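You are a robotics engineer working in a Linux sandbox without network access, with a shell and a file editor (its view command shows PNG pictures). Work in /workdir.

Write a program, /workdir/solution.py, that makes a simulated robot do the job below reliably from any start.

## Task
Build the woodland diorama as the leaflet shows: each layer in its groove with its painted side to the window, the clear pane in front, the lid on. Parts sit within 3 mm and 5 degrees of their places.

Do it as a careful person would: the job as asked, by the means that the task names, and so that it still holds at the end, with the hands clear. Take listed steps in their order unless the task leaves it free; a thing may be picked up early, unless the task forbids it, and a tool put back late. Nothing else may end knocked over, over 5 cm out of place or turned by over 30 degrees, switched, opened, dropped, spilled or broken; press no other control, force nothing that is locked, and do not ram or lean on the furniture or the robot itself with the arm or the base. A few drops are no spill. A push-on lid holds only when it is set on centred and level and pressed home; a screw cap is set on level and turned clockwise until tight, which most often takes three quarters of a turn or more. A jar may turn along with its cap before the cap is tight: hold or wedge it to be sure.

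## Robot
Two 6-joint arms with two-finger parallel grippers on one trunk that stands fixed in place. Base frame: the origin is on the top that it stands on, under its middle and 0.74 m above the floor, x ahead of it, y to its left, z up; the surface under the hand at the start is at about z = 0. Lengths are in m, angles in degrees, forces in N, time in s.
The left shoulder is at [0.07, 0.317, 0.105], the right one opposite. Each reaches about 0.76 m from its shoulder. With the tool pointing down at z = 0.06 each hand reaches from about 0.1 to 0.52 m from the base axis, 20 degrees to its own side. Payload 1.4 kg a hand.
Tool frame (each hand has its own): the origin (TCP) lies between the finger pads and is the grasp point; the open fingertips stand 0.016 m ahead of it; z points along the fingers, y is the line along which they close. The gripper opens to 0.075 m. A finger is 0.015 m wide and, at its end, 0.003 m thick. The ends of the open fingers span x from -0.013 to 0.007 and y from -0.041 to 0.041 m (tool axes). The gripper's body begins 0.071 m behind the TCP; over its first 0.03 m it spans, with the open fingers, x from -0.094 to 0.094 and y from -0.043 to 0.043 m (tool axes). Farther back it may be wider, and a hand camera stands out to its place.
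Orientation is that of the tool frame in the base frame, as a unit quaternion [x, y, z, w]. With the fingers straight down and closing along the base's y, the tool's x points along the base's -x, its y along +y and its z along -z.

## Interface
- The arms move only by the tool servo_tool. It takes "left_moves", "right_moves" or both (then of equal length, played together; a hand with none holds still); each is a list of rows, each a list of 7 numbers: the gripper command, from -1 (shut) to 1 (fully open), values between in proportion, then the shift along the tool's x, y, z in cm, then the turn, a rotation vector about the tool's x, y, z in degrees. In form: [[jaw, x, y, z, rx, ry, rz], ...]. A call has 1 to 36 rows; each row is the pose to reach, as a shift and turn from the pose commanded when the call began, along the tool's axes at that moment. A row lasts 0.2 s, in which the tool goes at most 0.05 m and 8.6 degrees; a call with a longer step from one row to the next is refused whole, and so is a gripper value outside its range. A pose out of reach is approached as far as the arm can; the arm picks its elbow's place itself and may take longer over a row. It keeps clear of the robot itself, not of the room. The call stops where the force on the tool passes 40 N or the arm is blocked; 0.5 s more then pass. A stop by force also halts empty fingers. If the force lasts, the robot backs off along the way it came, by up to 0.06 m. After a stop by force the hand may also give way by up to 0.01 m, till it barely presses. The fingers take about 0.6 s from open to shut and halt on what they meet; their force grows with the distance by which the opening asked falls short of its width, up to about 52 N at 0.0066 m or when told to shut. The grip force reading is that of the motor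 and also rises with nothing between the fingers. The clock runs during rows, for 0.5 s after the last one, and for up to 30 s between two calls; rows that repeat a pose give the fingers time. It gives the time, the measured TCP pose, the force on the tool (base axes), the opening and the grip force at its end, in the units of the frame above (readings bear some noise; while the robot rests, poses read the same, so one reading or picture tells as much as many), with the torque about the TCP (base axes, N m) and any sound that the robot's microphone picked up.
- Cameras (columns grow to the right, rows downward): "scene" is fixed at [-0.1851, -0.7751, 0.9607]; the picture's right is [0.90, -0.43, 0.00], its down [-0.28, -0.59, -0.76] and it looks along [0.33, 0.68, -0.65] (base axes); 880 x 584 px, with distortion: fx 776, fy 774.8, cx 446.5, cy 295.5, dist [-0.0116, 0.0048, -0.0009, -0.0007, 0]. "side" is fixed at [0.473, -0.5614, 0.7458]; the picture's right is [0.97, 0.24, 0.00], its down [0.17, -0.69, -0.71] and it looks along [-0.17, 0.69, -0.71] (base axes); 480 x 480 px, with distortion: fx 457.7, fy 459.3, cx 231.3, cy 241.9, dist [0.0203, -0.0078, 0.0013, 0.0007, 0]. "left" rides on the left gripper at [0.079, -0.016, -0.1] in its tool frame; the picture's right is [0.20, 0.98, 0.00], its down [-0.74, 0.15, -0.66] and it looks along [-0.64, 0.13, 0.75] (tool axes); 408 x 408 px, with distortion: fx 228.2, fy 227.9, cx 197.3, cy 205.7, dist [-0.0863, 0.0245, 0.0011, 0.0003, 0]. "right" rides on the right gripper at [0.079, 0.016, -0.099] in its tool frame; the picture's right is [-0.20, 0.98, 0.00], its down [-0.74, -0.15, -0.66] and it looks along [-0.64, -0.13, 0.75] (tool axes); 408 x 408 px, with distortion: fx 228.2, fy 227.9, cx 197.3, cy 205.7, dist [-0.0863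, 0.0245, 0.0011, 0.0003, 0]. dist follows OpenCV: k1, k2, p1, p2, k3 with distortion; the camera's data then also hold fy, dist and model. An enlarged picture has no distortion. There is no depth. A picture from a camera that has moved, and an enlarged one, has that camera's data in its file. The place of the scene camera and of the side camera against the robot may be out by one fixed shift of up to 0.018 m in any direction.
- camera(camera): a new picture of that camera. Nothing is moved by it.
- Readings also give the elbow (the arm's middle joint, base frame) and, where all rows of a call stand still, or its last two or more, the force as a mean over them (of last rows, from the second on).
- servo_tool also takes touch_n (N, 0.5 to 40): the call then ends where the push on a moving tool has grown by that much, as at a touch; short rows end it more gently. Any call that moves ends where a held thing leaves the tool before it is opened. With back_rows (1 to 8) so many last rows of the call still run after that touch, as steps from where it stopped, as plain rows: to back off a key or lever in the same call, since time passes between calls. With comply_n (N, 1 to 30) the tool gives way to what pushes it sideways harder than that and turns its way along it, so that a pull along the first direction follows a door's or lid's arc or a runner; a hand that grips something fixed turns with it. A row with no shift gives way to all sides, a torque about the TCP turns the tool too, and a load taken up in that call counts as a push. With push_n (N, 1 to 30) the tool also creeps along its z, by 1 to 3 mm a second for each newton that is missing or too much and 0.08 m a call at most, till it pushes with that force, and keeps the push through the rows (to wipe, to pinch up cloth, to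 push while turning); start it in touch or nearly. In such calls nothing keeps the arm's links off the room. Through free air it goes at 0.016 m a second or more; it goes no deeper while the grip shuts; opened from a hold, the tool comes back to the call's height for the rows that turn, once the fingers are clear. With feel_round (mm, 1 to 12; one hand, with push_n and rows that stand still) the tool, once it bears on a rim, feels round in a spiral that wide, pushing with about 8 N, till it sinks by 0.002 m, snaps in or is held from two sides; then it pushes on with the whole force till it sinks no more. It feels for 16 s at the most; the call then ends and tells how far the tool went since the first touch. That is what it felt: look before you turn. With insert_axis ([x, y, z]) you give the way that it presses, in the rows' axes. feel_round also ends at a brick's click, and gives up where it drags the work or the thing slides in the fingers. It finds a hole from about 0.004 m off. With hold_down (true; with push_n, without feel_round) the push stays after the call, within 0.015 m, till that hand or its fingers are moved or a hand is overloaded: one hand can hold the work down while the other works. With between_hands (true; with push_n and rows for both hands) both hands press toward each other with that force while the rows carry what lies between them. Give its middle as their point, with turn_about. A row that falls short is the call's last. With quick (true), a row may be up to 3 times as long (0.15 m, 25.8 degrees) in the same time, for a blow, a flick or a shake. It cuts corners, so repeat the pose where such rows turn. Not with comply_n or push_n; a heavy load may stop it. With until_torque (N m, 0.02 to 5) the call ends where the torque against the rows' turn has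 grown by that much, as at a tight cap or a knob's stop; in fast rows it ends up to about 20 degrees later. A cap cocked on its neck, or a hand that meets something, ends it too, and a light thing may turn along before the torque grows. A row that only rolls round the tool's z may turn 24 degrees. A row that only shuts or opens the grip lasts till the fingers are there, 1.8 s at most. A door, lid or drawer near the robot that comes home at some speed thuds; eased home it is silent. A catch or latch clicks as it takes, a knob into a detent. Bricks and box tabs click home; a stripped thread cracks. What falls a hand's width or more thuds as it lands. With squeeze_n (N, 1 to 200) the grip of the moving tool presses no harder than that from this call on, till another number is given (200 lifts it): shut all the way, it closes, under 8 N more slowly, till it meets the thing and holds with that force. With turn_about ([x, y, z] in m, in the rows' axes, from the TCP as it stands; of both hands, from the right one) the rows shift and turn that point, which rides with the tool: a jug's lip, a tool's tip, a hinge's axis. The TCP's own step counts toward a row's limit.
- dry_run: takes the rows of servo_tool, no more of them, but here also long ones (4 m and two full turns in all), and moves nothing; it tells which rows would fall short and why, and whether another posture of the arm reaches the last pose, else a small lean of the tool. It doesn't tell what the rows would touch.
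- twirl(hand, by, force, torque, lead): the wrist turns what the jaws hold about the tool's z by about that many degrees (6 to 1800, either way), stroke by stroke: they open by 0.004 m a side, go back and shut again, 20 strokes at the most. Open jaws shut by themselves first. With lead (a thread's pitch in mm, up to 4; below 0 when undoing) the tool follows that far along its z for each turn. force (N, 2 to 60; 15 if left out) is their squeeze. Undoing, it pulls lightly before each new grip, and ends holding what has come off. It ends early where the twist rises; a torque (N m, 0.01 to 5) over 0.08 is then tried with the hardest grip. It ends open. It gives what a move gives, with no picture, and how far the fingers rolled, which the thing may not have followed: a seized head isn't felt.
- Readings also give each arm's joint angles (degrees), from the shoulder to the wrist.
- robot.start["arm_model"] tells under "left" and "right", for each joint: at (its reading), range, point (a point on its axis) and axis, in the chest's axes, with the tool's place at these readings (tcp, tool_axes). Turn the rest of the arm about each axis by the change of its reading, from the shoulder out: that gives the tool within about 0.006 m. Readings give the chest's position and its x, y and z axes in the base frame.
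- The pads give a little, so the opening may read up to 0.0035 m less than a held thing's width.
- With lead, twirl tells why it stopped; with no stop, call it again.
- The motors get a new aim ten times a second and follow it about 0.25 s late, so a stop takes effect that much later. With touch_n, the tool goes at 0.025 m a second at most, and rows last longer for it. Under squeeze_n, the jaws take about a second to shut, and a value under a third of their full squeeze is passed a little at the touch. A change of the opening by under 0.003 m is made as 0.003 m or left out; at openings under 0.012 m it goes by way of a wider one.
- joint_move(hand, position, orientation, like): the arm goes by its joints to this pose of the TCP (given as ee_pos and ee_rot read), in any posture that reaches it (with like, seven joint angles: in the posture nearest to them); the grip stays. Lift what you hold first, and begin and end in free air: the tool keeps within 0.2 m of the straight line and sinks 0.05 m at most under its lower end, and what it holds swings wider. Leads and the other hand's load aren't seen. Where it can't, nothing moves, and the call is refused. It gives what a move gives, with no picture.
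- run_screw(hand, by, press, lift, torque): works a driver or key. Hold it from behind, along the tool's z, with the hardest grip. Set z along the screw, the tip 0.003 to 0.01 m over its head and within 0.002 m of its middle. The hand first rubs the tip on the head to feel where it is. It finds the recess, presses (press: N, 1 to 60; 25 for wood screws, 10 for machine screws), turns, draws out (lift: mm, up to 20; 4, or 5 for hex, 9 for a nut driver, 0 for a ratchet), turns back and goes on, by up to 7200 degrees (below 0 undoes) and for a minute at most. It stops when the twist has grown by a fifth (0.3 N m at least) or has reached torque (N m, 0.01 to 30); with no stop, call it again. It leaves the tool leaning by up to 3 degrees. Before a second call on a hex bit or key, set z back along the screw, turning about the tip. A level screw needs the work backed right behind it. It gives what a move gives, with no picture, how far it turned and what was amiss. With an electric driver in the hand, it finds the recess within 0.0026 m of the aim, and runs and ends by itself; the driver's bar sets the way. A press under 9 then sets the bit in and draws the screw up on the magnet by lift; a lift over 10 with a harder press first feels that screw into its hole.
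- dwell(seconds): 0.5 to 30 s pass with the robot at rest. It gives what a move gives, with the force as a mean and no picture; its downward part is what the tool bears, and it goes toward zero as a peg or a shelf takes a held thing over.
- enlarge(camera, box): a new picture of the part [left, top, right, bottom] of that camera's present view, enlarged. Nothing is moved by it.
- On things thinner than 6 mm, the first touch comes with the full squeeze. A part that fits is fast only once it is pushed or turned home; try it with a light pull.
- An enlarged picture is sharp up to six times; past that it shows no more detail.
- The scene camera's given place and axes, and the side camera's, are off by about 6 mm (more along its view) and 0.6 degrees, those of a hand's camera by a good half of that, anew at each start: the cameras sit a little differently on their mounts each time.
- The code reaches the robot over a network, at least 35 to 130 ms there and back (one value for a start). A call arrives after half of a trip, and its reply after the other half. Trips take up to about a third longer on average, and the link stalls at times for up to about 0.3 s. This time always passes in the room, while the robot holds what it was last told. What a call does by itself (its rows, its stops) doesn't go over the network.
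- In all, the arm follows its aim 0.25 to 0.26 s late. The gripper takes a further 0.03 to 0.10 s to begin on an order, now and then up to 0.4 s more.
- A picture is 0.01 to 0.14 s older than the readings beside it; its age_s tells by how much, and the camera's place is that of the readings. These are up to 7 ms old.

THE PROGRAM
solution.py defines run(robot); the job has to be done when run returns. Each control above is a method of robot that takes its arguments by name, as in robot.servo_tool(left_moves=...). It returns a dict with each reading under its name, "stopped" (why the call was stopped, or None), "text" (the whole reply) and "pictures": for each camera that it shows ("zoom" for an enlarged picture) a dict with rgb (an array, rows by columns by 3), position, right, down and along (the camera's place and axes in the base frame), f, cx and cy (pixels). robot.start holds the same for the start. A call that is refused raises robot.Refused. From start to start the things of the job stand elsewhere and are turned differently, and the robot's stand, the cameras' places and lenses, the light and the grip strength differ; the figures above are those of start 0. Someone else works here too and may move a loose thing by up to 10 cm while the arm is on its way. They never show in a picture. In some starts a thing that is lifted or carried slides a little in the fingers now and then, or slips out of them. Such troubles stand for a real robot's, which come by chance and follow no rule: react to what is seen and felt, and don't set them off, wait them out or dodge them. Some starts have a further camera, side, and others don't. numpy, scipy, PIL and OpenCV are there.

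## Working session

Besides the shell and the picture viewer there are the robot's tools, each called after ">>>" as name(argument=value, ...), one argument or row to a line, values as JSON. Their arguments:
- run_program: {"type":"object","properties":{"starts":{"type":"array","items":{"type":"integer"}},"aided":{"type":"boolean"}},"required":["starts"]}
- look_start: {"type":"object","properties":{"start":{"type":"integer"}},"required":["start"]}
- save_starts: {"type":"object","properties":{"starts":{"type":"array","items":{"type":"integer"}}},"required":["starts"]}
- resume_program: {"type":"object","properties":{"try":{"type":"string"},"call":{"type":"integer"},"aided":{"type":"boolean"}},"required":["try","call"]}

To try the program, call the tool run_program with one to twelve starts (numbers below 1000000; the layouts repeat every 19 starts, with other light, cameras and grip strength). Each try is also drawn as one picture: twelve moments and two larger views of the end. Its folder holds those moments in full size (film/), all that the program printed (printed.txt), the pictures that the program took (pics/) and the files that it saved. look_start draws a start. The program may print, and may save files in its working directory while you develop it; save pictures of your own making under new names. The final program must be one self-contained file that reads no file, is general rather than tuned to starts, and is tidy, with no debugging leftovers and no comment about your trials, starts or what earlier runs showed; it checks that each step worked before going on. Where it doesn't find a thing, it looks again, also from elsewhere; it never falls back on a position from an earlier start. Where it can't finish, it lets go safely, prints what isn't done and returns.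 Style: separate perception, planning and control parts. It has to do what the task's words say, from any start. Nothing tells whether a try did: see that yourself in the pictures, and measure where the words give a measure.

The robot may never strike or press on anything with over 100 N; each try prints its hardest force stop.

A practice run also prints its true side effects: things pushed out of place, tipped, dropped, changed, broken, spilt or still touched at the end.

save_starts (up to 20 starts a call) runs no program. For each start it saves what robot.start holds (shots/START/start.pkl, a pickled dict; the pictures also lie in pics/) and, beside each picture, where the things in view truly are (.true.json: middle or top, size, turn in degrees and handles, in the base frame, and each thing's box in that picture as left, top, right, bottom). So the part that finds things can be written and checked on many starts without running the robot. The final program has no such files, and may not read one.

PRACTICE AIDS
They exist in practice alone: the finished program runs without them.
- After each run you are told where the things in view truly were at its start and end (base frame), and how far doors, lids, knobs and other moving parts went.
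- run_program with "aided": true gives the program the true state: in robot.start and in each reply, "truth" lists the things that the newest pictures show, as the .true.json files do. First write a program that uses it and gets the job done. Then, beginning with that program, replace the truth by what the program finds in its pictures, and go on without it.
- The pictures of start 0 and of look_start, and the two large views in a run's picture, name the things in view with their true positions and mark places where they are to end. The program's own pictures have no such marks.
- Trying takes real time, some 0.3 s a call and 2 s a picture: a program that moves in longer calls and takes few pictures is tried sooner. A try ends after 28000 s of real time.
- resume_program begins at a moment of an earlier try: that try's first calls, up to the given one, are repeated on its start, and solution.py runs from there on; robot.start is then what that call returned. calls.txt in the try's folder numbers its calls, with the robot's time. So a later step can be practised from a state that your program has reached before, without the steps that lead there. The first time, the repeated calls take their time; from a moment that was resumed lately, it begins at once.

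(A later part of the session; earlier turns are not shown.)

>>> run_program(
  starts=[235,236,237,238,239,240,241,242,243,244],
)

```text
start 235: the program ran to its end; ended at 566 s after 317 calls; force stops 0; side effects: none; picture: runs/034_start235/film.png
truly, at the start (base frame, m): diorama case middle [0.283, -0.258, 0.062], turned -82.0 degrees; blue sky layer middle [0.248, 0.076, 0.058], turned -81.0 degrees; purple mountain layer middle [0.115, 0.055, 0.058], turned -81.0 degrees; teal hill layer middle [0.186, -0.538, 0.058], turned -89.0 degrees; green fir layer middle [0.337, 0.091, 0.058], turned -81.0 degrees; yellow fence layer middle [0.204, 0.069, 0.058], turned -81.0 degrees; red toadstool layer middle [0.293, 0.083, 0.058], turned -81.0 degrees; black bough layer middle [0.159, 0.062, 0.058], turned -81.0 degrees; clear pane middle [0.144, -0.539, 0.058], turned -89.0 degrees; skylight lid middle [0.308, -0.536, 0.036], turned -89.0 degrees; diorama leaflet middle [0.525, -0.24, 0.133], turned -90.0 degrees; ledger paper pad middle [0.53, 0.26, 0.006], turned -93.0 degrees; layer rack middle [0.227, 0.073, 0.014], turned -81.0 degrees; lid board middle [0.266, -0.537, 0.014], turned -89.0 degrees; floral paper pad middle [0.53, -0.625, 0.006], turned -88.0 degrees
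truly, at the end (base frame, m): diorama case middle [0.283, -0.258, 0.062], turned -82.0 degrees; blue sky layer middle [0.352, -0.248, 0.072], turned -82.0 degrees; purple mountain layer middle [0.333, -0.253, 0.072], turned -82.0 degrees; teal hill layer middle [0.313, -0.255, 0.072], turned -82.0 degrees; green fir layer middle [0.293, -0.256, 0.072], turned -82.0 degrees; yellow fence layer middle [0.273, -0.261, 0.072], turned -82.0 degrees; red toadstool layer middle [0.253, -0.262, 0.072], turned -82.0 degrees; black bough layer middle [0.234, -0.264, 0.072], turned -83.0 degrees; clear pane middle [0.214, -0.267, 0.072], turned -82.0 degrees; skylight lid middle [0.283, -0.259, 0.125], turned -83.0 degrees; diorama leaflet middle [0.525, -0.24, 0.133], turned -90.0 degrees; ledger paper pad middle [0.53, 0.26, 0.006], turned -93.0 degrees; lid board middle [0.266, -0.537, 0.014], turned -89.0 degrees; layer rack middle [0.227, 0.073, 0.014], turned -81.0 degrees; floral paper pad middle [0.53, -0.625, 0.006], turned -88.0 degrees
done=9 real=729 cpu=57 calls=317 teal layer caught on rim.

start 236: the program ran to its end; ended at 506 s after 293 calls; force stops 0; side effects: none; picture: runs/034_start236/film.png
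truly, at the start (base frame, m): diorama case middle [0.4, 0.101, 0.062], turned -98.0 degrees; blue sky layer middle [0.318, 0.417, 0.058], turned -110.0 degrees; purple mountain layer middle [0.191, 0.464, 0.058], turned -110.0 degrees; teal hill layer middle [0.263, -0.216, 0.058], turned -93.0 degrees; green fir layer middle [0.402, 0.386, 0.058], turned -110.0 degrees; yellow fence layer middle [0.276, 0.433, 0.058], turned -110.0 degrees; red toadstool layer middle [0.36, 0.401, 0.058], turned -110.0 degrees; black bough layer middle [0.234, 0.448, 0.058], turned -110.0 degrees; clear pane middle [0.221, -0.214, 0.058], turned -93.0 degrees; skylight lid middle [0.385, -0.222, 0.036], turned -93.0 degrees; lid board middle [0.343, -0.22, 0.014], turned -93.0 degrees; layer rack middle [0.297, 0.425, 0.014], turned -110.0 degrees; floral paper pad middle [0.63, -0.325, 0.006], turned -88.0 degrees; door lever middle [-0.111, 0.772, 0.281], turned to -0.0 degrees (shut 0.0, open 40.0); diorama leaflet middle [0.63, 0.077, 0.133], turned -90.0 degrees
truly, at the end (base frame, m): diorama case middle [0.4, 0.101, 0.062], turned -97.0 degrees; blue sky layer middle [0.469, 0.091, 0.072], turned -97.0 degrees; purple mountain layer middle [0.45, 0.093, 0.072], turned -97.0 degrees; teal hill layer middle [0.431, 0.098, 0.072], turned -97.0 degrees; green fir layer middle [0.41, 0.099, 0.072], turned -97.0 degrees; yellow fence layer middle [0.39, 0.101, 0.072], turned -98.0 degrees; red toadstool layer middle [0.371, 0.105, 0.072], turned -97.0 degrees; black bough layer middle [0.351, 0.108, 0.072], turned -97.0 degrees; clear pane middle [0.331, 0.11, 0.072], turned -98.0 degrees; skylight lid middle [0.4, 0.1, 0.125], turned -97.0 degrees; layer rack middle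 [0.297, 0.425, 0.014], turned -110.0 degrees; lid board middle [0.343, -0.22, 0.014], turned -93.0 degrees; floral paper pad middle [0.63, -0.325, 0.006], turned -88.0 degrees; diorama leaflet middle [0.63, 0.077, 0.133], turned -90.0 degrees; ledger paper pad middle [0.63, 0.56, 0.006], turned -93.0 degrees
truly, parts that move: door lever turns from 0 (shut) to 40 (open) degrees: -0 at the start, -0 to -0 on the way, -0 at the end
done=9 real=671 cpu=60 calls=293

start 237: the program ran to its end; ended at 521 s after 303 calls; force stops 0; side effects: none; picture: runs/034_start237/film.png
truly, at the start (base frame, m): diorama case middle [0.342, -0.234, 0.062], turned -84.0 degrees; blue sky layer middle [0.277, 0.084, 0.058], turned -71.0 degrees; purple mountain layer middle [0.15, 0.04, 0.058], turned -71.0 degrees; teal hill layer middle [0.202, -0.495, 0.058], turned -85.0 degrees; green fir layer middle [0.362, 0.114, 0.058], turned -71.0 degrees; yellow fence layer middle [0.235, 0.07, 0.058], turned -71.0 degrees; red toadstool layer middle [0.32, 0.099, 0.058], turned -71.0 degrees; black bough layer middle [0.192, 0.055, 0.058], turned -71.0 degrees; clear pane middle [0.16, -0.499, 0.058], turned -85.0 degrees; skylight lid middle [0.323, -0.485, 0.036], turned -85.0 degrees; lid board middle [0.281, -0.489, 0.014], turned -85.0 degrees; ledger paper pad middle [0.58, 0.31, 0.006], turned -93.0 degrees; layer rack middle [0.256, 0.077, 0.014], turned -71.0 degrees; floral paper pad middle [0.58, -0.575, 0.006], turned -88.0 degrees
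truly, at the end (base frame, m): diorama case middle [0.342, -0.234, 0.062], turned -84.0 degrees; blue sky layer middle [0.411, -0.227, 0.072], turned -84.0 degrees; purple mountain layer middle [0.392, -0.229, 0.072], turned -84.0 degrees; teal hill layer middle [0.372, -0.231, 0.072], turned -84.0 degrees; green fir layer middle [0.352, -0.232, 0.072], turned -84.0 degrees; yellow fence layer middle [0.332, -0.236, 0.072], turned -84.0 degrees; red toadstool layer middle [0.312, -0.238, 0.072], turned -84.0 degrees; black bough layer middle [0.292, -0.24, 0.072], turned -84.0 degrees; clear pane middle [0.272, -0.241, 0.072], turned -84.0 degrees; skylight lid middle [0.341, -0.234, 0.125], turned -84.0 degrees; lid board middle [0.281, -0.489, 0.014], turned -85.0 degrees; ledger paper pad middle [0.58, 0.31, 0.006], turned -93.0 degrees; diorama leaflet middle [0.56, -0.162, 0.133], turned -90.0 degrees; layer rack middle [0.257, 0.077, 0.014], turned -71.0 degrees; floral paper pad middle [0.58, -0.575, 0.006], turned -88.0 degrees
done=9 real=698 cpu=61 calls=303

start 238: the program ran to its end; ended at 760 s after 534 calls; force stops 1, the hardest at 44 N; side effects: dio rack tipped; dio rack is still touched; picture: runs/034_start238/film.png
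truly, at the start (base frame, m): diorama case middle [0.373, 0.131, 0.062], turned -104.0 degrees; blue sky layer middle [0.336, 0.366, 0.058], turned -95.0 degrees; purple mountain layer middle [0.201, 0.378, 0.058], turned -95.0 degrees; teal hill layer middle [0.258, -0.214, 0.058], turned -111.0 degrees; green fir layer middle [0.425, 0.358, 0.058], turned -95.0 degrees; yellow fence layer middle [0.291, 0.37, 0.058], turned -95.0 degrees; red toadstool layer middle [0.38, 0.362, 0.058], turned -95.0 degrees; black bough layer middle [0.246, 0.374, 0.058], turned -95.0 degrees; clear pane middle [0.219, -0.199, 0.058], turned -111.0 degrees; skylight lid middle [0.372, -0.259, 0.036], turned -111.0 degrees; lid board middle [0.333, -0.243, 0.014], turned -111.0 degrees; layer rack middle [0.314, 0.368, 0.014], turned -95.0 degrees; floral paper pad middle [0.63, -0.325, 0.006], turned -88.0 degrees; door lever middle [-0.111, 0.772, 0.281], turned to -0.0 degrees (shut 0.0, open 40.0)
truly, at the end (base frame, m): diorama case middle [0.373, 0.131, 0.062], turned -104.0 degrees; blue sky layer middle [0.441, 0.116, 0.072], turned -104.0 degrees; purple mountain layer middle [0.422, 0.119, 0.072], turned -104.0 degrees; teal hill layer middle [0.403, 0.123, 0.072], turned -104.0 degrees; green fir layer middle [0.383, 0.128, 0.072], turned -104.0 degrees; yellow fence layer middle [0.364, 0.134, 0.072], turned -104.0 degrees; red toadstool layer middle [0.319, 0.155, 0.113], turned -69.0 degrees; clear pane middle [0.217, -0.207, 0.058], turned -111.0 degrees; skylight lid middle [0.372, -0.259, 0.036], turned -111.0 degrees; lid board middle [0.333, -0.244, 0.014], turned -111.0 degrees; diorama leaflet middle [0.608, 0.179, 0.133], turned -91.0 degrees; floral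 paper pad middle [0.63, -0.325, 0.006], turned -88.0 degrees; layer rack middle [0.156, -0.063, 0.057], turned -79.0 degrees; ledger paper pad middle [0.63, 0.56, 0.006], turned -93.0 degrees
truly, parts that move: door lever turns from 0 (shut) to 40 (open) degrees: -0 at the start, -0 to -0 on the way, -0 at the end
done=5 real=1275 cpu=267 calls=534 l; command | stopped in row 6 (left hand): force on tool passed its limit | yellow layer caught on rim. | rack is not where it was expected. | rack is not to be found. | rack is not to be found. | rack is not to be found. | rack is not to be found. | rack is not to be found. | rack is not to be found. | rack is not to be found. | rack is not to be found. | rack is not to be found. | rack is not to be found. | rack is not to be found. | Gave up: red layer could not be put in place. Not in place:

start 239: the program ran to its end; ended at 526 s after 314 calls; force stops 0; side effects: none; picture: runs/034_start239/film.png
truly, at the start (base frame, m): diorama case middle [0.244, -0.216, 0.062], turned -79.0 degrees; blue sky layer middle [0.283, 0.09, 0.058], turned -81.0 degrees; purple mountain layer middle [0.149, 0.069, 0.058], turned -81.0 degrees; teal hill layer middle [0.193, -0.479, 0.058], turned -104.0 degrees; green fir layer middle [0.372, 0.104, 0.058], turned -81.0 degrees; yellow fence layer middle [0.238, 0.083, 0.058], turned -81.0 degrees; red toadstool layer middle [0.327, 0.097, 0.058], turned -81.0 degrees; black bough layer middle [0.194, 0.076, 0.058], turned -81.0 degrees; clear pane middle [0.152, -0.468, 0.058], turned -104.0 degrees; skylight lid middle [0.311, -0.509, 0.036], turned -104.0 degrees; diorama leaflet middle [0.564, -0.155, 0.133], turned -86.0 degrees; ledger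 paper pad middle [0.58, 0.31, 0.006], turned -93.0 degrees; lid board middle [0.27, -0.499, 0.014], turned -104.0 degrees; layer rack middle [0.261, 0.086, 0.014], turned -81.0 degrees; floral paper pad middle [0.58, -0.575, 0.006], turned -88.0 degrees
truly, at the end (base frame, m): diorama case middle [0.244, -0.216, 0.062], turned -79.0 degrees; blue sky layer middle [0.313, -0.202, 0.072], turned -79.0 degrees; purple mountain layer middle [0.293, -0.207, 0.072], turned -79.0 degrees; teal hill layer middle [0.273, -0.21, 0.072], turned -79.0 degrees; green fir layer middle [0.254, -0.213, 0.072], turned -79.0 degrees; yellow fence layer middle [0.234, -0.217, 0.072], turned -79.0 degrees; red toadstool layer middle [0.215, -0.222, 0.072], turned -79.0 degrees; black bough layer middle [0.195, -0.225, 0.072], turned -79.0 degrees; clear pane middle [0.175, -0.23, 0.072], turned -79.0 degrees; skylight lid middle [0.243, -0.216, 0.125], turned -79.0 degrees; lid board middle [0.27, -0.499, 0.014], turned -104.0 degrees; diorama leaflet middle [0.564, -0.155, 0.133], turned -86.0 degrees; ledger paper pad middle [0.58, 0.31, 0.006], turned -93.0 degrees; layer rack middle [0.261, 0.086, 0.014], turned -81.0 degrees; floral paper pad middle [0.58, -0.575, 0.006], turned -88.0 degrees
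done=9 real=682 cpu=59 calls=314 black layer caught on rim.

start 240: the program ran to its end; ended at 518 s after 296 calls; force stops 0; side effects: none; picture: runs/034_start240/film.png
truly, at the start (base frame, m): diorama case middle [0.256, 0.119, 0.062], turned -105.0 degrees; blue sky layer middle [0.367, 0.404, 0.058], turned -101.0 degrees; purple mountain layer middle [0.234, 0.428, 0.058], turned -101.0 degrees; teal hill layer middle [0.268, -0.198, 0.058], turned -92.0 degrees; green fir layer middle [0.455, 0.387, 0.058], turned -101.0 degrees; yellow fence layer middle [0.323, 0.412, 0.058], turned -101.0 degrees; red toadstool layer middle [0.411, 0.395, 0.058], turned -101.0 degrees; black bough layer middle [0.279, 0.42, 0.058], turned -101.0 degrees; clear pane middle [0.226, -0.197, 0.058], turned -92.0 degrees; skylight lid middle [0.39, -0.203, 0.036], turned -92.0 degrees; lid board middle [0.348, -0.201, 0.014], turned -92.0 degrees; layer rack middle [0.345, 0.408, 0.014], turned -101.0 degrees; floral paper pad middle [0.63, -0.325, 0.006], turned -88.0 degrees; door lever middle [-0.111, 0.772, 0.281], turned to -0.0 degrees (shut 0.0, open 40.0); diorama leaflet middle [0.627, 0.084, 0.133], turned -90.0 degrees
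truly, at the end (base frame, m): diorama case middle [0.256, 0.119, 0.062], turned -105.0 degrees; blue sky layer middle [0.323, 0.1, 0.072], turned -105.0 degrees; purple mountain layer middle [0.304, 0.106, 0.072], turned -104.0 degrees; teal hill layer middle [0.285, 0.11, 0.072], turned -105.0 degrees; green fir layer middle [0.266, 0.117, 0.072], turned -104.0 degrees; yellow fence layer middle [0.246, 0.121, 0.072], turned -105.0 degrees; red toadstool layer middle [0.227, 0.127, 0.072], turned -105.0 degrees; black bough layer middle [0.207, 0.131, 0.072], turned -105.0 degrees; clear pane middle [0.188, 0.137, 0.072], turned -105.0 degrees; skylight lid middle [0.256, 0.118, 0.125], turned -105.0 degrees; layer rack middle [0.344, 0.408, 0.014], turned -101.0 degrees; lid board middle [0.348, -0.201, 0.014], turned -92.0 degrees; floral paper pad middle [0.63, -0.325, 0.006], turned -88.0 degrees; diorama leaflet middle [0.627, 0.084, 0.133], turned -90.0 degrees; ledger paper pad middle [0.63, 0.56, 0.006], turned -93.0 degrees
truly, parts that move: door lever turns from 0 (shut) to 40 (open) degrees: -0 at the start, -0 to -0 on the way, -0 at the end
done=9 real=681 cpu=68 calls=296 red layer is out of reach.

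start 241: the program ran to its end; ended at 587 s after 352 calls; force stops 0; side effects: none; picture: runs/034_start241/film.png
truly, at the start (base frame, m): diorama case middle [0.389, 0.129, 0.062], turned -115.0 degrees; blue sky layer middle [0.338, 0.425, 0.058], turned -69.0 degrees; purple mountain layer middle [0.212, 0.376, 0.058], turned -69.0 degrees; teal hill layer middle [0.279, -0.213, 0.058], turned -91.0 degrees; green fir layer middle [0.422, 0.458, 0.058], turned -69.0 degrees; yellow fence layer middle [0.296, 0.409, 0.058], turned -69.0 degrees; red toadstool layer middle [0.38, 0.442, 0.058], turned -69.0 degrees; black bough layer middle [0.254, 0.393, 0.058], turned -69.0 degrees; clear pane middle [0.237, -0.212, 0.058], turned -91.0 degrees; skylight lid middle [0.401, -0.215, 0.036], turned -91.0 degrees; lid board middle [0.359, -0.214, 0.014], turned -91.0 degrees; layer rack middle [0.318, 0.417, 0.014], turned -69.0 degrees; floral paper pad middle [0.63, -0.325, 0.006], turned -88.0 degrees; door lever middle [-0.111, 0.772, 0.281], turned to -0.0 degrees (shut 0.0, open 40.0); diorama leaflet middle [0.625, 0.06, 0.133], turned -90.0 degrees
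truly, at the end (base frame, m): diorama case middle [0.389, 0.129, 0.062], turned -115.0 degrees; blue sky layer middle [0.452, 0.099, 0.072], turned -115.0 degrees; purple mountain layer middle [0.434, 0.108, 0.072], turned -115.0 degrees; teal hill layer middle [0.416, 0.116, 0.072], turned -115.0 degrees; green fir layer middle [0.397, 0.125, 0.072], turned -115.0 degrees; yellow fence layer middle [0.379, 0.133, 0.072], turned -115.0 degrees; red toadstool layer middle [0.361, 0.141, 0.072], turned -115.0 degrees; black bough layer middle [0.343, 0.15, 0.072], turned -114.0 degrees; clear pane middle [0.325, 0.157, 0.072], turned -115.0 degrees; skylight lid middle [0.389, 0.129, 0.125], turned -115.0 degrees; layer rack middle [0.318, 0.417, 0.014], turned -69.0 degrees; lid board middle [0.359, -0.214, 0.014], turned -91.0 degrees; floral paper pad middle [0.63, -0.325, 0.006], turned -88.0 degrees; ledger paper pad middle [0.63, 0.56, 0.006], turned -93.0 degrees
truly, parts that move: door lever turns from 0 (shut) to 40 (open) degrees: -0 at the start, -0 to -0 on the way, -0 at the end
done=9 real=787 cpu=59 calls=352

start 242: the program ran to its end; ended at 500 s after 301 calls; force stops 0; side effects: none; picture: runs/034_start242/film.png
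truly, at the start (base frame, m): diorama case middle [0.324, 0.108, 0.062], turned -63.0 degrees; blue sky layer middle [0.384, 0.378, 0.058], turned -88.0 degrees; purple mountain layer middle [0.249, 0.372, 0.058], turned -88.0 degrees; teal hill layer middle [0.239, -0.238, 0.058], turned -95.0 degrees; green fir layer middle [0.474, 0.382, 0.058], turned -88.0 degrees; yellow fence layer middle [0.339, 0.376, 0.058], turned -88.0 degrees; red toadstool layer middle [0.429, 0.38, 0.058], turned -88.0 degrees; black bough layer middle [0.294, 0.374, 0.058], turned -88.0 degrees; clear pane middle [0.197, -0.234, 0.058], turned -95.0 degrees; skylight lid middle [0.36, -0.25, 0.036], turned -95.0 degrees; lid board middle [0.318, -0.246, 0.014], turned -95.0 degrees; floral paper pad middle [0.63, -0.325, 0.006], turned -88.0 degrees; layer rack middle [0.362, 0.377, 0.014], turned -88.0 degrees; door lever middle [-0.111, 0.772, 0.281], turned to -0.0 degrees (shut 0.0, open 40.0); diorama leaflet middle [0.624, 0.04, 0.133], turned -93.0 degrees
truly, at the end (base frame, m): diorama case middle [0.324, 0.108, 0.062], turned -63.0 degrees; blue sky layer middle [0.387, 0.14, 0.072], turned -63.0 degrees; purple mountain layer middle [0.368, 0.132, 0.072], turned -63.0 degrees; teal hill layer middle [0.35, 0.122, 0.072], turned -63.0 degrees; green fir layer middle [0.333, 0.113, 0.072], turned -63.0 degrees; yellow fence layer middle [0.315, 0.104, 0.072], turned -63.0 degrees; red toadstool layer middle [0.298, 0.094, 0.072], turned -63.0 degrees; black bough layer middle [0.279, 0.087, 0.072], turned -63.0 degrees; clear pane middle [0.261, 0.077, 0.072], turned -63.0 degrees; skylight lid middle [0.324, 0.107, 0.125], turned -63.0 degrees; layer rack middle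 [0.362, 0.377, 0.014], turned -88.0 degrees; lid board middle [0.318, -0.246, 0.014], turned -95.0 degrees; floral paper pad middle [0.63, -0.325, 0.006], turned -88.0 degrees; ledger paper pad middle [0.63, 0.56, 0.006], turned -93.0 degrees; diorama leaflet middle [0.624, 0.04, 0.133], turned -93.0 degrees
truly, parts that move: door lever turns from 0 (shut) to 40 (open) degrees: -0 at the start, -0 to -0 on the way, -0 at the end
done=9 real=665 cpu=64 calls=301 clear pane caught on rim.

start 243: the program ran to its end; ended at 502 s after 276 calls; force stops 0; side effects: none; picture: runs/034_start243/film.png
truly, at the start (base frame, m): diorama case middle [0.245, 0.119, 0.062], turned -82.0 degrees; blue sky layer middle [0.351, 0.422, 0.058], turned -90.0 degrees; purple mountain layer middle [0.216, 0.422, 0.058], turned -90.0 degrees; teal hill layer middle [0.24, -0.196, 0.058], turned -116.0 degrees; green fir layer middle [0.441, 0.422, 0.058], turned -90.0 degrees; yellow fence layer middle [0.306, 0.422, 0.058], turned -90.0 degrees; red toadstool layer middle [0.396, 0.422, 0.058], turned -90.0 degrees; black bough layer middle [0.261, 0.422, 0.058], turned -90.0 degrees; clear pane middle [0.202, -0.178, 0.058], turned -116.0 degrees; skylight lid middle [0.35, -0.249, 0.036], turned -116.0 degrees; lid board middle [0.312, -0.231, 0.014], turned -116.0 degrees; layer rack middle [0.329, 0.422, 0.014], turned -90.0 degrees; floral paper pad middle [0.63, -0.325, 0.006], turned -88.0 degrees; door lever middle [-0.111, 0.772, 0.281], turned to -0.0 degrees (shut 0.0, open 40.0); diorama leaflet middle [0.619, 0.063, 0.133], turned -89.0 degrees
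truly, at the end (base frame, m): diorama case middle [0.245, 0.119, 0.062], turned -82.0 degrees; blue sky layer middle [0.315, 0.129, 0.072], turned -82.0 degrees; purple mountain layer middle [0.294, 0.125, 0.072], turned -82.0 degrees; teal hill layer middle [0.275, 0.124, 0.072], turned -82.0 degrees; green fir layer middle [0.255, 0.121, 0.072], turned -82.0 degrees; yellow fence layer middle [0.235, 0.118, 0.072], turned -82.0 degrees; red toadstool layer middle [0.215, 0.115, 0.072], turned -82.0 degrees; black bough layer middle [0.195, 0.112, 0.072], turned -82.0 degrees; clear pane middle [0.176, 0.109, 0.072], turned -82.0 degrees; skylight lid middle [0.244, 0.118, 0.125], turned -82.0 degrees; layer rack middle [0.329, 0.422, 0.014], turned -90.0 degrees; lid board middle [0.312, -0.231, 0.014], turned -116.0 degrees; floral paper pad middle [0.63, -0.325, 0.006], turned -88.0 degrees; ledger paper pad middle [0.63, 0.56, 0.006], turned -93.0 degrees; diorama leaflet middle [0.619, 0.063, 0.133], turned -89.0 degrees
truly, parts that move: door lever turns from 0 (shut) to 40 (open) degrees: -0 at the start, -0 to -0 on the way, -0 at the end
done=9 real=644 cpu=61 calls=276

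start 244: the program ran to its end; ended at 476 s after 268 calls; force stops 0; side effects: none; picture: runs/034_start244/film.png
truly, at the start (base frame, m): diorama case middle [0.385, 0.128, 0.062], turned -99.0 degrees; blue sky layer middle [0.343, 0.41, 0.058], turned -81.0 degrees; purple mountain layer middle [0.21, 0.388, 0.058], turned -81.0 degrees; teal hill layer middle [0.278, -0.204, 0.058], turned -87.0 degrees; green fir layer middle [0.432, 0.424, 0.058], turned -81.0 degrees; yellow fence layer middle [0.299, 0.403, 0.058], turned -81.0 degrees; red toadstool layer middle [0.387, 0.417, 0.058], turned -81.0 degrees; black bough layer middle [0.254, 0.396, 0.058], turned -81.0 degrees; clear pane middle [0.236, -0.206, 0.058], turned -87.0 degrees; skylight lid middle [0.4, -0.197, 0.036], turned -87.0 degrees; lid board middle [0.358, -0.2, 0.014], turned -87.0 degrees; floral paper pad middle [0.63, -0.325, 0.006], turned -88.0 degrees; layer rack middle [0.321, 0.406, 0.014], turned -81.0 degrees; door lever middle [-0.111, 0.772, 0.281], turned to -0.0 degrees (shut 0.0, open 40.0); diorama leaflet middle [0.624, 0.049, 0.133], turned -88.0 degrees
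truly, at the end (base frame, m): diorama case middle [0.385, 0.128, 0.062], turned -99.0 degrees; blue sky layer middle [0.455, 0.117, 0.072], turned -99.0 degrees; purple mountain layer middle [0.435, 0.12, 0.072], turned -99.0 degrees; teal hill layer middle [0.415, 0.125, 0.072], turned -99.0 degrees; green fir layer middle [0.395, 0.128, 0.072], turned -98.0 degrees; yellow fence layer middle [0.375, 0.131, 0.072], turned -99.0 degrees; red toadstool layer middle [0.356, 0.133, 0.072], turned -98.0 degrees; black bough layer middle [0.336, 0.135, 0.072], turned -98.0 degrees; clear pane middle [0.316, 0.138, 0.072], turned -99.0 degrees; skylight lid middle [0.384, 0.129, 0.125], turned -99.0 degrees; layer rack middle [0.321, 0.406, 0.014], turned -81.0 degrees; lid board middle [0.358, -0.2, 0.014], turned -87.0 degrees; floral paper pad middle [0.63, -0.325, 0.006], turned -88.0 degrees; diorama leaflet middle [0.624, 0.049, 0.133], turned -88.0 degrees; ledger paper pad middle [0.63, 0.56, 0.006], turned -93.0 degrees
truly, parts that move: door lever turns from 0 (shut) to 40 (open) degrees: -0 at the start, -0 to -0 on the way, -0 at the end
done=9 real=616 cpu=61 calls=268
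```

```bash
cd /workdir; awk '/pick \[.yellow/{f=1} f' runs/034_start238/debug.txt | head -42 | cut -c1-190
```

```text
pick ['yellow layer'] t=263.3 real=363 call=151
      call152 left rows16 lag [-0.1 -0.4  0.4 -0.8 -0.6 -0.5] strain 3.2 F [0.1, 0.0, -1.5] w 0.0132 
      call153 right rows2 lag [ 0.  -0.2  0.3  0.2 -0.4  0.4] strain 2.0 F [-0.1, -1.0, -1.3] w 0.0361 
      call154 right rows15 lag [-0.2  0.5 -0.9 -0.3  0.8 -0.6] strain 3.8 F [-2.1, -4.5, -1.0] w 0.0361 
    fit#179 right rack 0.75 n570 c0.88/660 [-0.2  0.7  0.8 -0.2  0.2 -0.2]
    fit#180 right yellow layer 0.81 n139 c0.88/161 [-0.7 -0.2 -0.1 -0.3  0.1  0.1]
      call156 right rows8 lag [-0.1  0.4  0.  -0.8  0.3 -0. ] strain 3.1 F [0.3, 0.1, 0.8] w 0.0361 
    fit#181 right rack 0.75 n649 c0.84/787 [-0.1 -1.1 -0.2  0.1 -0.1 -0.1]
    fit#182 right yellow layer 0.81 n159 c0.66/187 [-0.8 -0.7  0.2  0.2  0.   0. ]
      call158 right rows3 lag [-0.1  0.5 -0.4 -0.2  0.4 -0. ] strain 2.5 F [-0.1, 0.1, 0.2] w 0.0361 
  settled 1.2 in 1
      call159 right rows2 lag [ 0.1  0.3 -0.2 -0.5 -0.2  0. ] strain 2.1 F [-1.4, -2.6, -0.2] w 0.0031 
  grip right pinch [53.3 -0.  86.8] z [-0.87, 0.0, -0.5] w 0.0031 55.4
      call160 right rows11 lag [ 0.  -0.5  1.5 -0.6 -0.3 -0.1] strain 4.1 F [-2.4, -4.3, -0.3] w 0.0031 
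      call161 right rows10 lag [ 0.  -3.3  1.9 -2.3  0.4  0.5] strain 30.1 F [0.0, 0.8, 0.0] w 0.0 stopped in row 6 (right hand): the held thing left the tool; the commanded pose is now the 
      TEXT stopped in row 6 (right hand): the held thing left the tool; the commanded pose is now the measured one
Setback: stopped in row 6 (right hand): the held thing left the tool; the commanded pose is now the measured one.
take_stock ['yellow layer'] t=284.1 real=382 call=161
find_fallen ['yellow layer'] t=284.1 real=382 call=161
      call162 left rows26 lag [-0.2  0.3 -0.2 -0.6  0.4  0.2] strain 3.6 F [-1.0, -0.6, -0.4] w 0.0132 
      call163 left rows2 lag [-0.1  0.3 -0.1 -0.6  0.4  0.1] strain 3.5 F [-1.8, 0.6, -1.6] w 0.0 
      call164 right rows25 lag [-0.3 -0.2 -0.   0.9 -0.3  0.4] strain 4.9 F [1.5, -0.5, 2.6] w 0.0 
      call165 right rows2 lag [-0.3 -0.2 -0.1  1.  -0.3  0.4] strain 4.9 F [1.2, 1.0, 0.9] w 0.0 
search_site ['yellow layer'] t=297.8 real=391 call=165
      call166 left rows13 lag [ 0.6 -0.2  0.3  0.3  0.1  0. ] strain 2.9 F [0.3, 0.0, -0.9] w 0.0 
    fit#183 left case 0.76 n37 c0.96/5 [ 1.8  0.4  0.8  0.1 -0.3  0. ]
    fit#184 left rack 0.69 n565 c0.84/756 [ 2.2  0.8 -0.6  0.1 -0.3 -0.3]
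    fit#185 left board 0.00 n0 c-1.00/0 [0. 0. 0. 0. 0. 0.]
    fit#186 left leaflet 0.53 n15 c0.98/4 [-2.3  0.5  0.2  0.   0.   0.2]
      call168 left rows20 lag [-0.2  0.   0.  -0.9 -0.6 -0.8] strain 3.5 F [-0.1, -1.1, -1.0] w 0.0 
    fit#187 left case 0.73 n642 c0.78/1364 [-4.2 -3.6 -4.9 -0.5  0.5  0. ]
    fit#188 left rack 0.73 n460 c0.78/476 [-0.4  0.5  0.2  0.   0.   0.1]
    fit#189 left board 0.00 n0 c-1.00/0 [0. 0. 0. 0. 0. 0.]
    fit#190 left leaflet 0.54 n58 c0.84/45 [ 2.8 -1.7 -0.7 -0.1  0.  -0.1]
    fit#191 scene case 0.77 n547 c0.86/1366 [ 0.5 -1.  -0.1  0.   0.  -0.1]
    fit#192 scene rack 0.76 n450 c0.86/729 [ 0.6 -0.4 -0.2  0.   0.  -0.1]
    fit#193 scene board 0.00 n0 c-1.00/0 [0. 0. 0. 0. 0. 0.]
    fit#194 scene leaflet 0.33 n28 c0.79/85 [ 0.3 -0.2 -0.1  0.   0.   0. ]
    fit#195 side case 0.74 n583 c0.78/953 [ 0.2 -0.3  0.1  0.   0.   0. ]
    fit#196 side rack 0.76 n443 c0.84/729 [ 0.3 -0.3 -0.1  0.   0.   0. ]
    fit#197 side board 0.79 n204 c0.97/315 [-0.1  0.8  0.2 -0.1  0.   0. ]
    fit#198 side leaflet 0.56 n80 c0.85/149 [ 0.2 -0.1  0.1  0.   0.   0. ]
```

View /workdir/runs/034_start238/film.png

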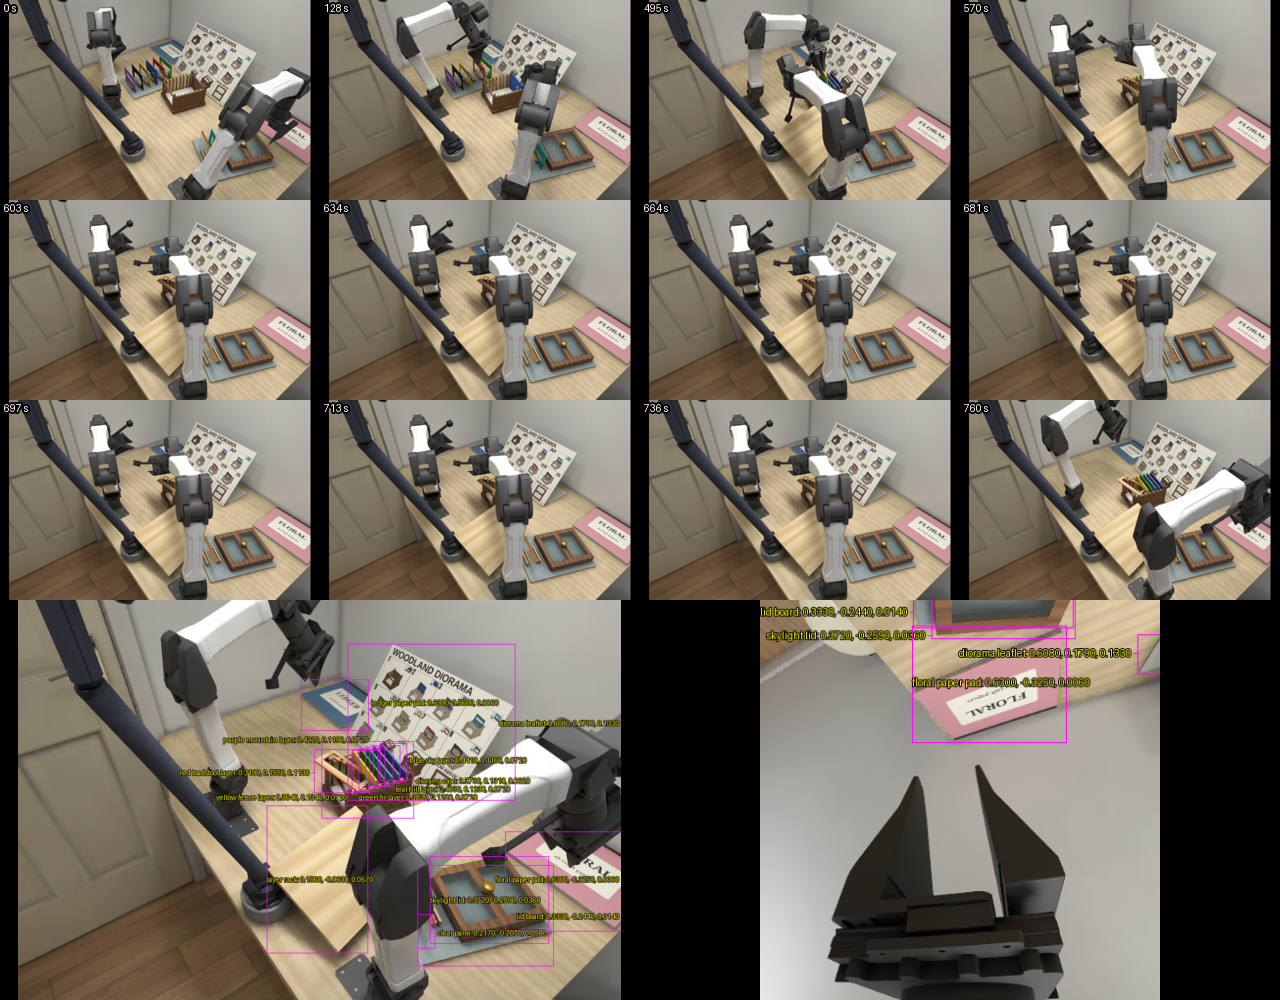

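```bash
cd /workdir; awk '/pick \[.yellow/{f=1} f' runs/034_start238/debug.txt | tail -n +43 | grep -v "fit#.* \(case\|board\|leaflet\|rack\)" | head -85 | cut -c1-170 | sed -E 's/lag \[[^]]*\] //; s/ +/ /g'
```

```text
 FIND#0 yellow layer OnGround 4 score 0.31 middle [291.4 325.6 58.4] y [1.0, -0.09, 0.02] z [-0.02, -0.0, 1.0]
 call172 left rows14 strain 1.9 F [0.1, -0.1, -1.7] w 0.0 
 call174 left rows9 strain 1.6 F [0.5, -2.0, 1.2] w 0.0 
 FIND#1 yellow layer OnGround 8 score 0.30 middle [291.5 324.9 57.1] y [1.0, -0.08, 0.01] z [-0.02, -0.02, 1.0]
 fit#215 left yellow layer 0.80 n173 c0.92/184 [ 0.5 -0.3 0.8 -0.5 -0.7 0.3]
 fit#216 scene yellow layer 0.84 n130 c0.91/161 [ 0.3 -0.2 -0.3 -0.1 -0.3 0. ]
 RESCUE 1.4 left open0.024 tip[21 0 77] pitch9 p0 lift[0 0 9]
pick_up ['yellow layer'] t=318.4 real=435 call=179
 call180 right rows19 strain 3.1 F [-1.5, -2.5, -1.8] w 0.0 
 call181 left rows2 strain 1.3 F [0.1, 0.0, 0.6] w 0.0241 
 call182 left rows12 strain 2.1 F [-0.8, 0.5, -0.5] w 0.0241 
 fit#217 left yellow layer 0.75 n152 c0.92/273 [-1. -0.7 -0.2 -0.3 0. -0.1]
 fit#218 right yellow layer 0.82 n128 c0.88/173 [-1.3 -2.6 1.7 -0.1 0.2 0.4]
 call185 left rows7 strain 1.4 F [-0.1, 0.2, 0.6] w 0.0241 
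 fit#219 left yellow layer 0.84 n120 c0.93/300 [ 0.6 -0.7 -0.3 0. -0.1 0.1]
 fit#220 right yellow layer 0.82 n122 c0.87/179 [-0.2 0.1 -0.1 0. 0.1 0. ]
 settled 0.5 in 0
 call188 left rows12 strain 1.7 F [0.3, -1.3, 1.3] w 0.0241 
 call189 left rows3 strain 2.7 F [-0.1, 0.0, 0.2] w 0.0241 
 call190 left rows3 strain 2.9 F [-2.1, 0.5, -0.9] w 0.0241 
 settled 1.2 in 2
 call191 left rows2 strain 4.2 F [1.5, 0.1, 0.4] w 0.0056 
 call192 left rows23 strain 7.2 F [-1.3, 0.5, -8.0] w 0.0039 
 call193 left rows2 strain 7.7 F [0.8, 0.0, -4.8] w 0.0031 
find_in_fingers ['yellow layer', 'left'] t=355.9 real=460 call=193
 call194 right rows18 strain 4.1 F [1.2, -0.2, 0.5] w 0.0 
 call195 left rows26 strain 31.2 F [0.5, 0.0, -4.4] w 0.0031 
 call196 right rows18 strain 2.9 F [-0.2, 1.2, 1.1] w 0.0 
 call201 right rows9 strain 1.8 F [-2.8, 0.3, -2.6] w 0.0 
 FIND#2 yellow layer InFingers 5 score 0.06 middle [390.3 153.2 261.3] y [-0.51, -0.83, 0.23] z [0.1, 0.21, 0.97] [ 95. -1.2 36.6 -0.7 -68.7 1.6]
 fit#221 right yellow layer 0.07 n261 c0.89/142 [ 2.2 1.2 -1.2 -0.6 -1.3 0.1]
 fit#222 left yellow layer 0.79 n213 c0.85/156 [ 0.4 1.2 2.1 -0.4 0.9 -1.4]
 fit#223 scene yellow layer 0.75 n234 c0.95/129 [ 0. 1.9 -1.5 0.3 -0.9 -0.4]
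 fit#224 side yellow layer 0.71 n233 c0.96/147 [-0.2 0.4 0.2 0.1 -0.1 0. ]
hand_over ['yellow layer'] t=373.4 real=504 call=206
 call207 right rows2 strain 1.4 F [0.1, 0.1, 0.0] w 0.0361 
 call208 right rows22 strain 3.6 F [0.9, 0.4, 1.7] w 0.0361 
 call209 left rows13 strain 32.1 F [0.0, 1.2, -7.6] w 0.0031 
 call210 right rows25 strain 2.8 F [0.2, 0.4, 1.2] w 0.0361 
 fit#225 left yellow layer 0.80 n217 c0.77/200 [ 0.7 0.2 0. 0.1 -0.2 0. ]
 fit#226 right yellow layer 0.78 n202 c0.91/272 [-0.8 -2.7 -0.4 -0.6 0.1 0. ]
 fit#227 scene yellow layer 0.76 n266 c0.48/159 [-0.8 0.4 -1.9 -0.2 0.4 -0.1]
 off seat [139.6 -1.1 321.6 34.1 -46.7 -76.4] in hand [-0.4 1.3 1.8 -0.4 0.6 -1.5]
 call214 right rows8 strain 2.5 F [-1.3, -1.2, -1.2] w 0.0361 
 fit#228 left yellow layer 0.80 n216 c0.82/191 [ 0.7 0.1 0.2 0.1 -0.4 0. ]
 fit#229 right yellow layer 0.81 n155 c0.83/215 [-3.5 0.1 -0.7 -0.2 0. 0. ]
 off seat [139.3 0. 321.8 34.1 -46.8 -76.5] in hand [-0.8 1.3 2. -0.3 0.4 -1.5]
 call217 right rows3 strain 2.1 F [0.7, 0.9, -1.8] w 0.0361 
 call218 right rows3 strain 2.1 F [-0.3, 0.2, -1.4] w 0.0361 
 settled 1.5 in 2
 call219 right rows2 strain 1.5 F [-0.4, -1.1, 0.6] w 0.0036 
 grip right pinch [-0.4 -0. 11.6] z [-0.5, -0.0, 0.87] w 0.0036 54.6
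 call220 left rows2 strain 3.6 F [-0.3, 0.0, -0.7] w 0.0361 
 call221 left rows8 strain 2.5 F [-0.3, 1.2, -1.7] w 0.0361 
 call222 left rows17 strain 1.9 F [0.1, -0.5, 0.0] w 0.0361 
hand_over ['yellow layer'] t=408.9 real=565 call=222
 call223 left rows2 strain 1.8 F [0.8, -0.3, 0.6] w 0.0361 
 call224 left rows3 strain 2.6 F [-1.6, -1.0, -1.8] w 0.0361 
 call225 right rows21 strain 2.7 F [2.1, 1.1, -0.5] w 0.0036 
 call226 left rows22 strain 1.5 F [0.2, 0.6, -0.2] w 0.0361 
 fit#230 right yellow layer 0.80 n96 c0.82/151 [-0.6 0. 0.1 0.1 0.2 -0.1]
 fit#231 left yellow layer 0.81 n130 c0.90/164 [-1.8 -0.8 -1.1 0.5 -0.9 0.5]
 fit#232 scene yellow layer 0.83 n160 c0.70/132 [ 0.1 -0.1 -1.1 0. -0.3 0.1]
 off seat [ 199.4 -100.8 241. -2.5 -53.1 17.6] in hand [ 0.2 -0.1 -0.8 0. -0.8 -0.1]
 call230 left rows8 strain 3.2 F [-0.4, 1.4, -0.9] w 0.0361 
 fit#233 right yellow layer 0.81 n98 c0.86/147 [-0.6 0. 0.5 0. 0.7 -0.1]
 fit#234 left yellow layer 0.81 n140 c0.87/158 [ 1. 0.5 0.4 0.1 -0.8 0.2]
 off seat [ 199.1 -100.8 241.4 -2.6 -53.2 17.6] in hand [ 0.3 -0.1 -0.3 0. -0.9 -0.1]
 call233 left rows3 strain 4.2 F [0.0, 0.0, -0.4] w 0.0361 
 call234 left rows3 strain 4.2 F [-0.3, 0.6, -0.5] w 0.0361 
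 settled 0.8 in 2
 call235 left rows2 strain 4.3 F [0.7, -0.6, 0.5] w 0.0031 
 grip left pinch [25. 0. 87.4] z [0.57, -0.0, -0.82] w 0.0031 55.1
 call236 right rows2 strain 2.1 F [-0.3, 0.2, 0.8] w 0.0358 
 call237 right rows8 strain 2.1 F [0.2, -0.1, 0.8] w 0.0358 
 call238 right rows23 strain 2.9 F [-0.4, 0.5, -1.4] w 0.0358 
seat ['yellow layer'] t=437.7 real=622 call=238
 call239 right rows16 strain 3.0 F [-0.4, -0.1, -1.5] w 0.0358 
 call240 left rows15 strain 2.4 F [-0.9, -0.1, -1.4] w 0.0031 
 fit#236 right yellow layer 0.81 n172 c0.89/169 [ 1. -0.4 0.7 -0.4 0.5 -0.2]
 fit#238 left yellow layer 0.78 n138 c0.88/148 [-0.8 -0.3 -0.9 0. -0.1 0.2]
 fit#240 scene yellow layer 0.81 n96 c0.77/102 [ 0.4 -0.4 0.1 0. 0. -0.2]
 off seat [ 0.2 -0.9 114.8 15.6 0.4 0.3] in hand [ 0. -0.1 0.1 -0.1 0.5 0. ]
 call244 left rows10 strain 9.2 F [-3.2, 4.0, 17.4] w 0.0031 
 fit#242 right yellow layer 0.79 n184 c0.89/154 [-2.7 0. 5. 0.1 1.3 0.1]
```

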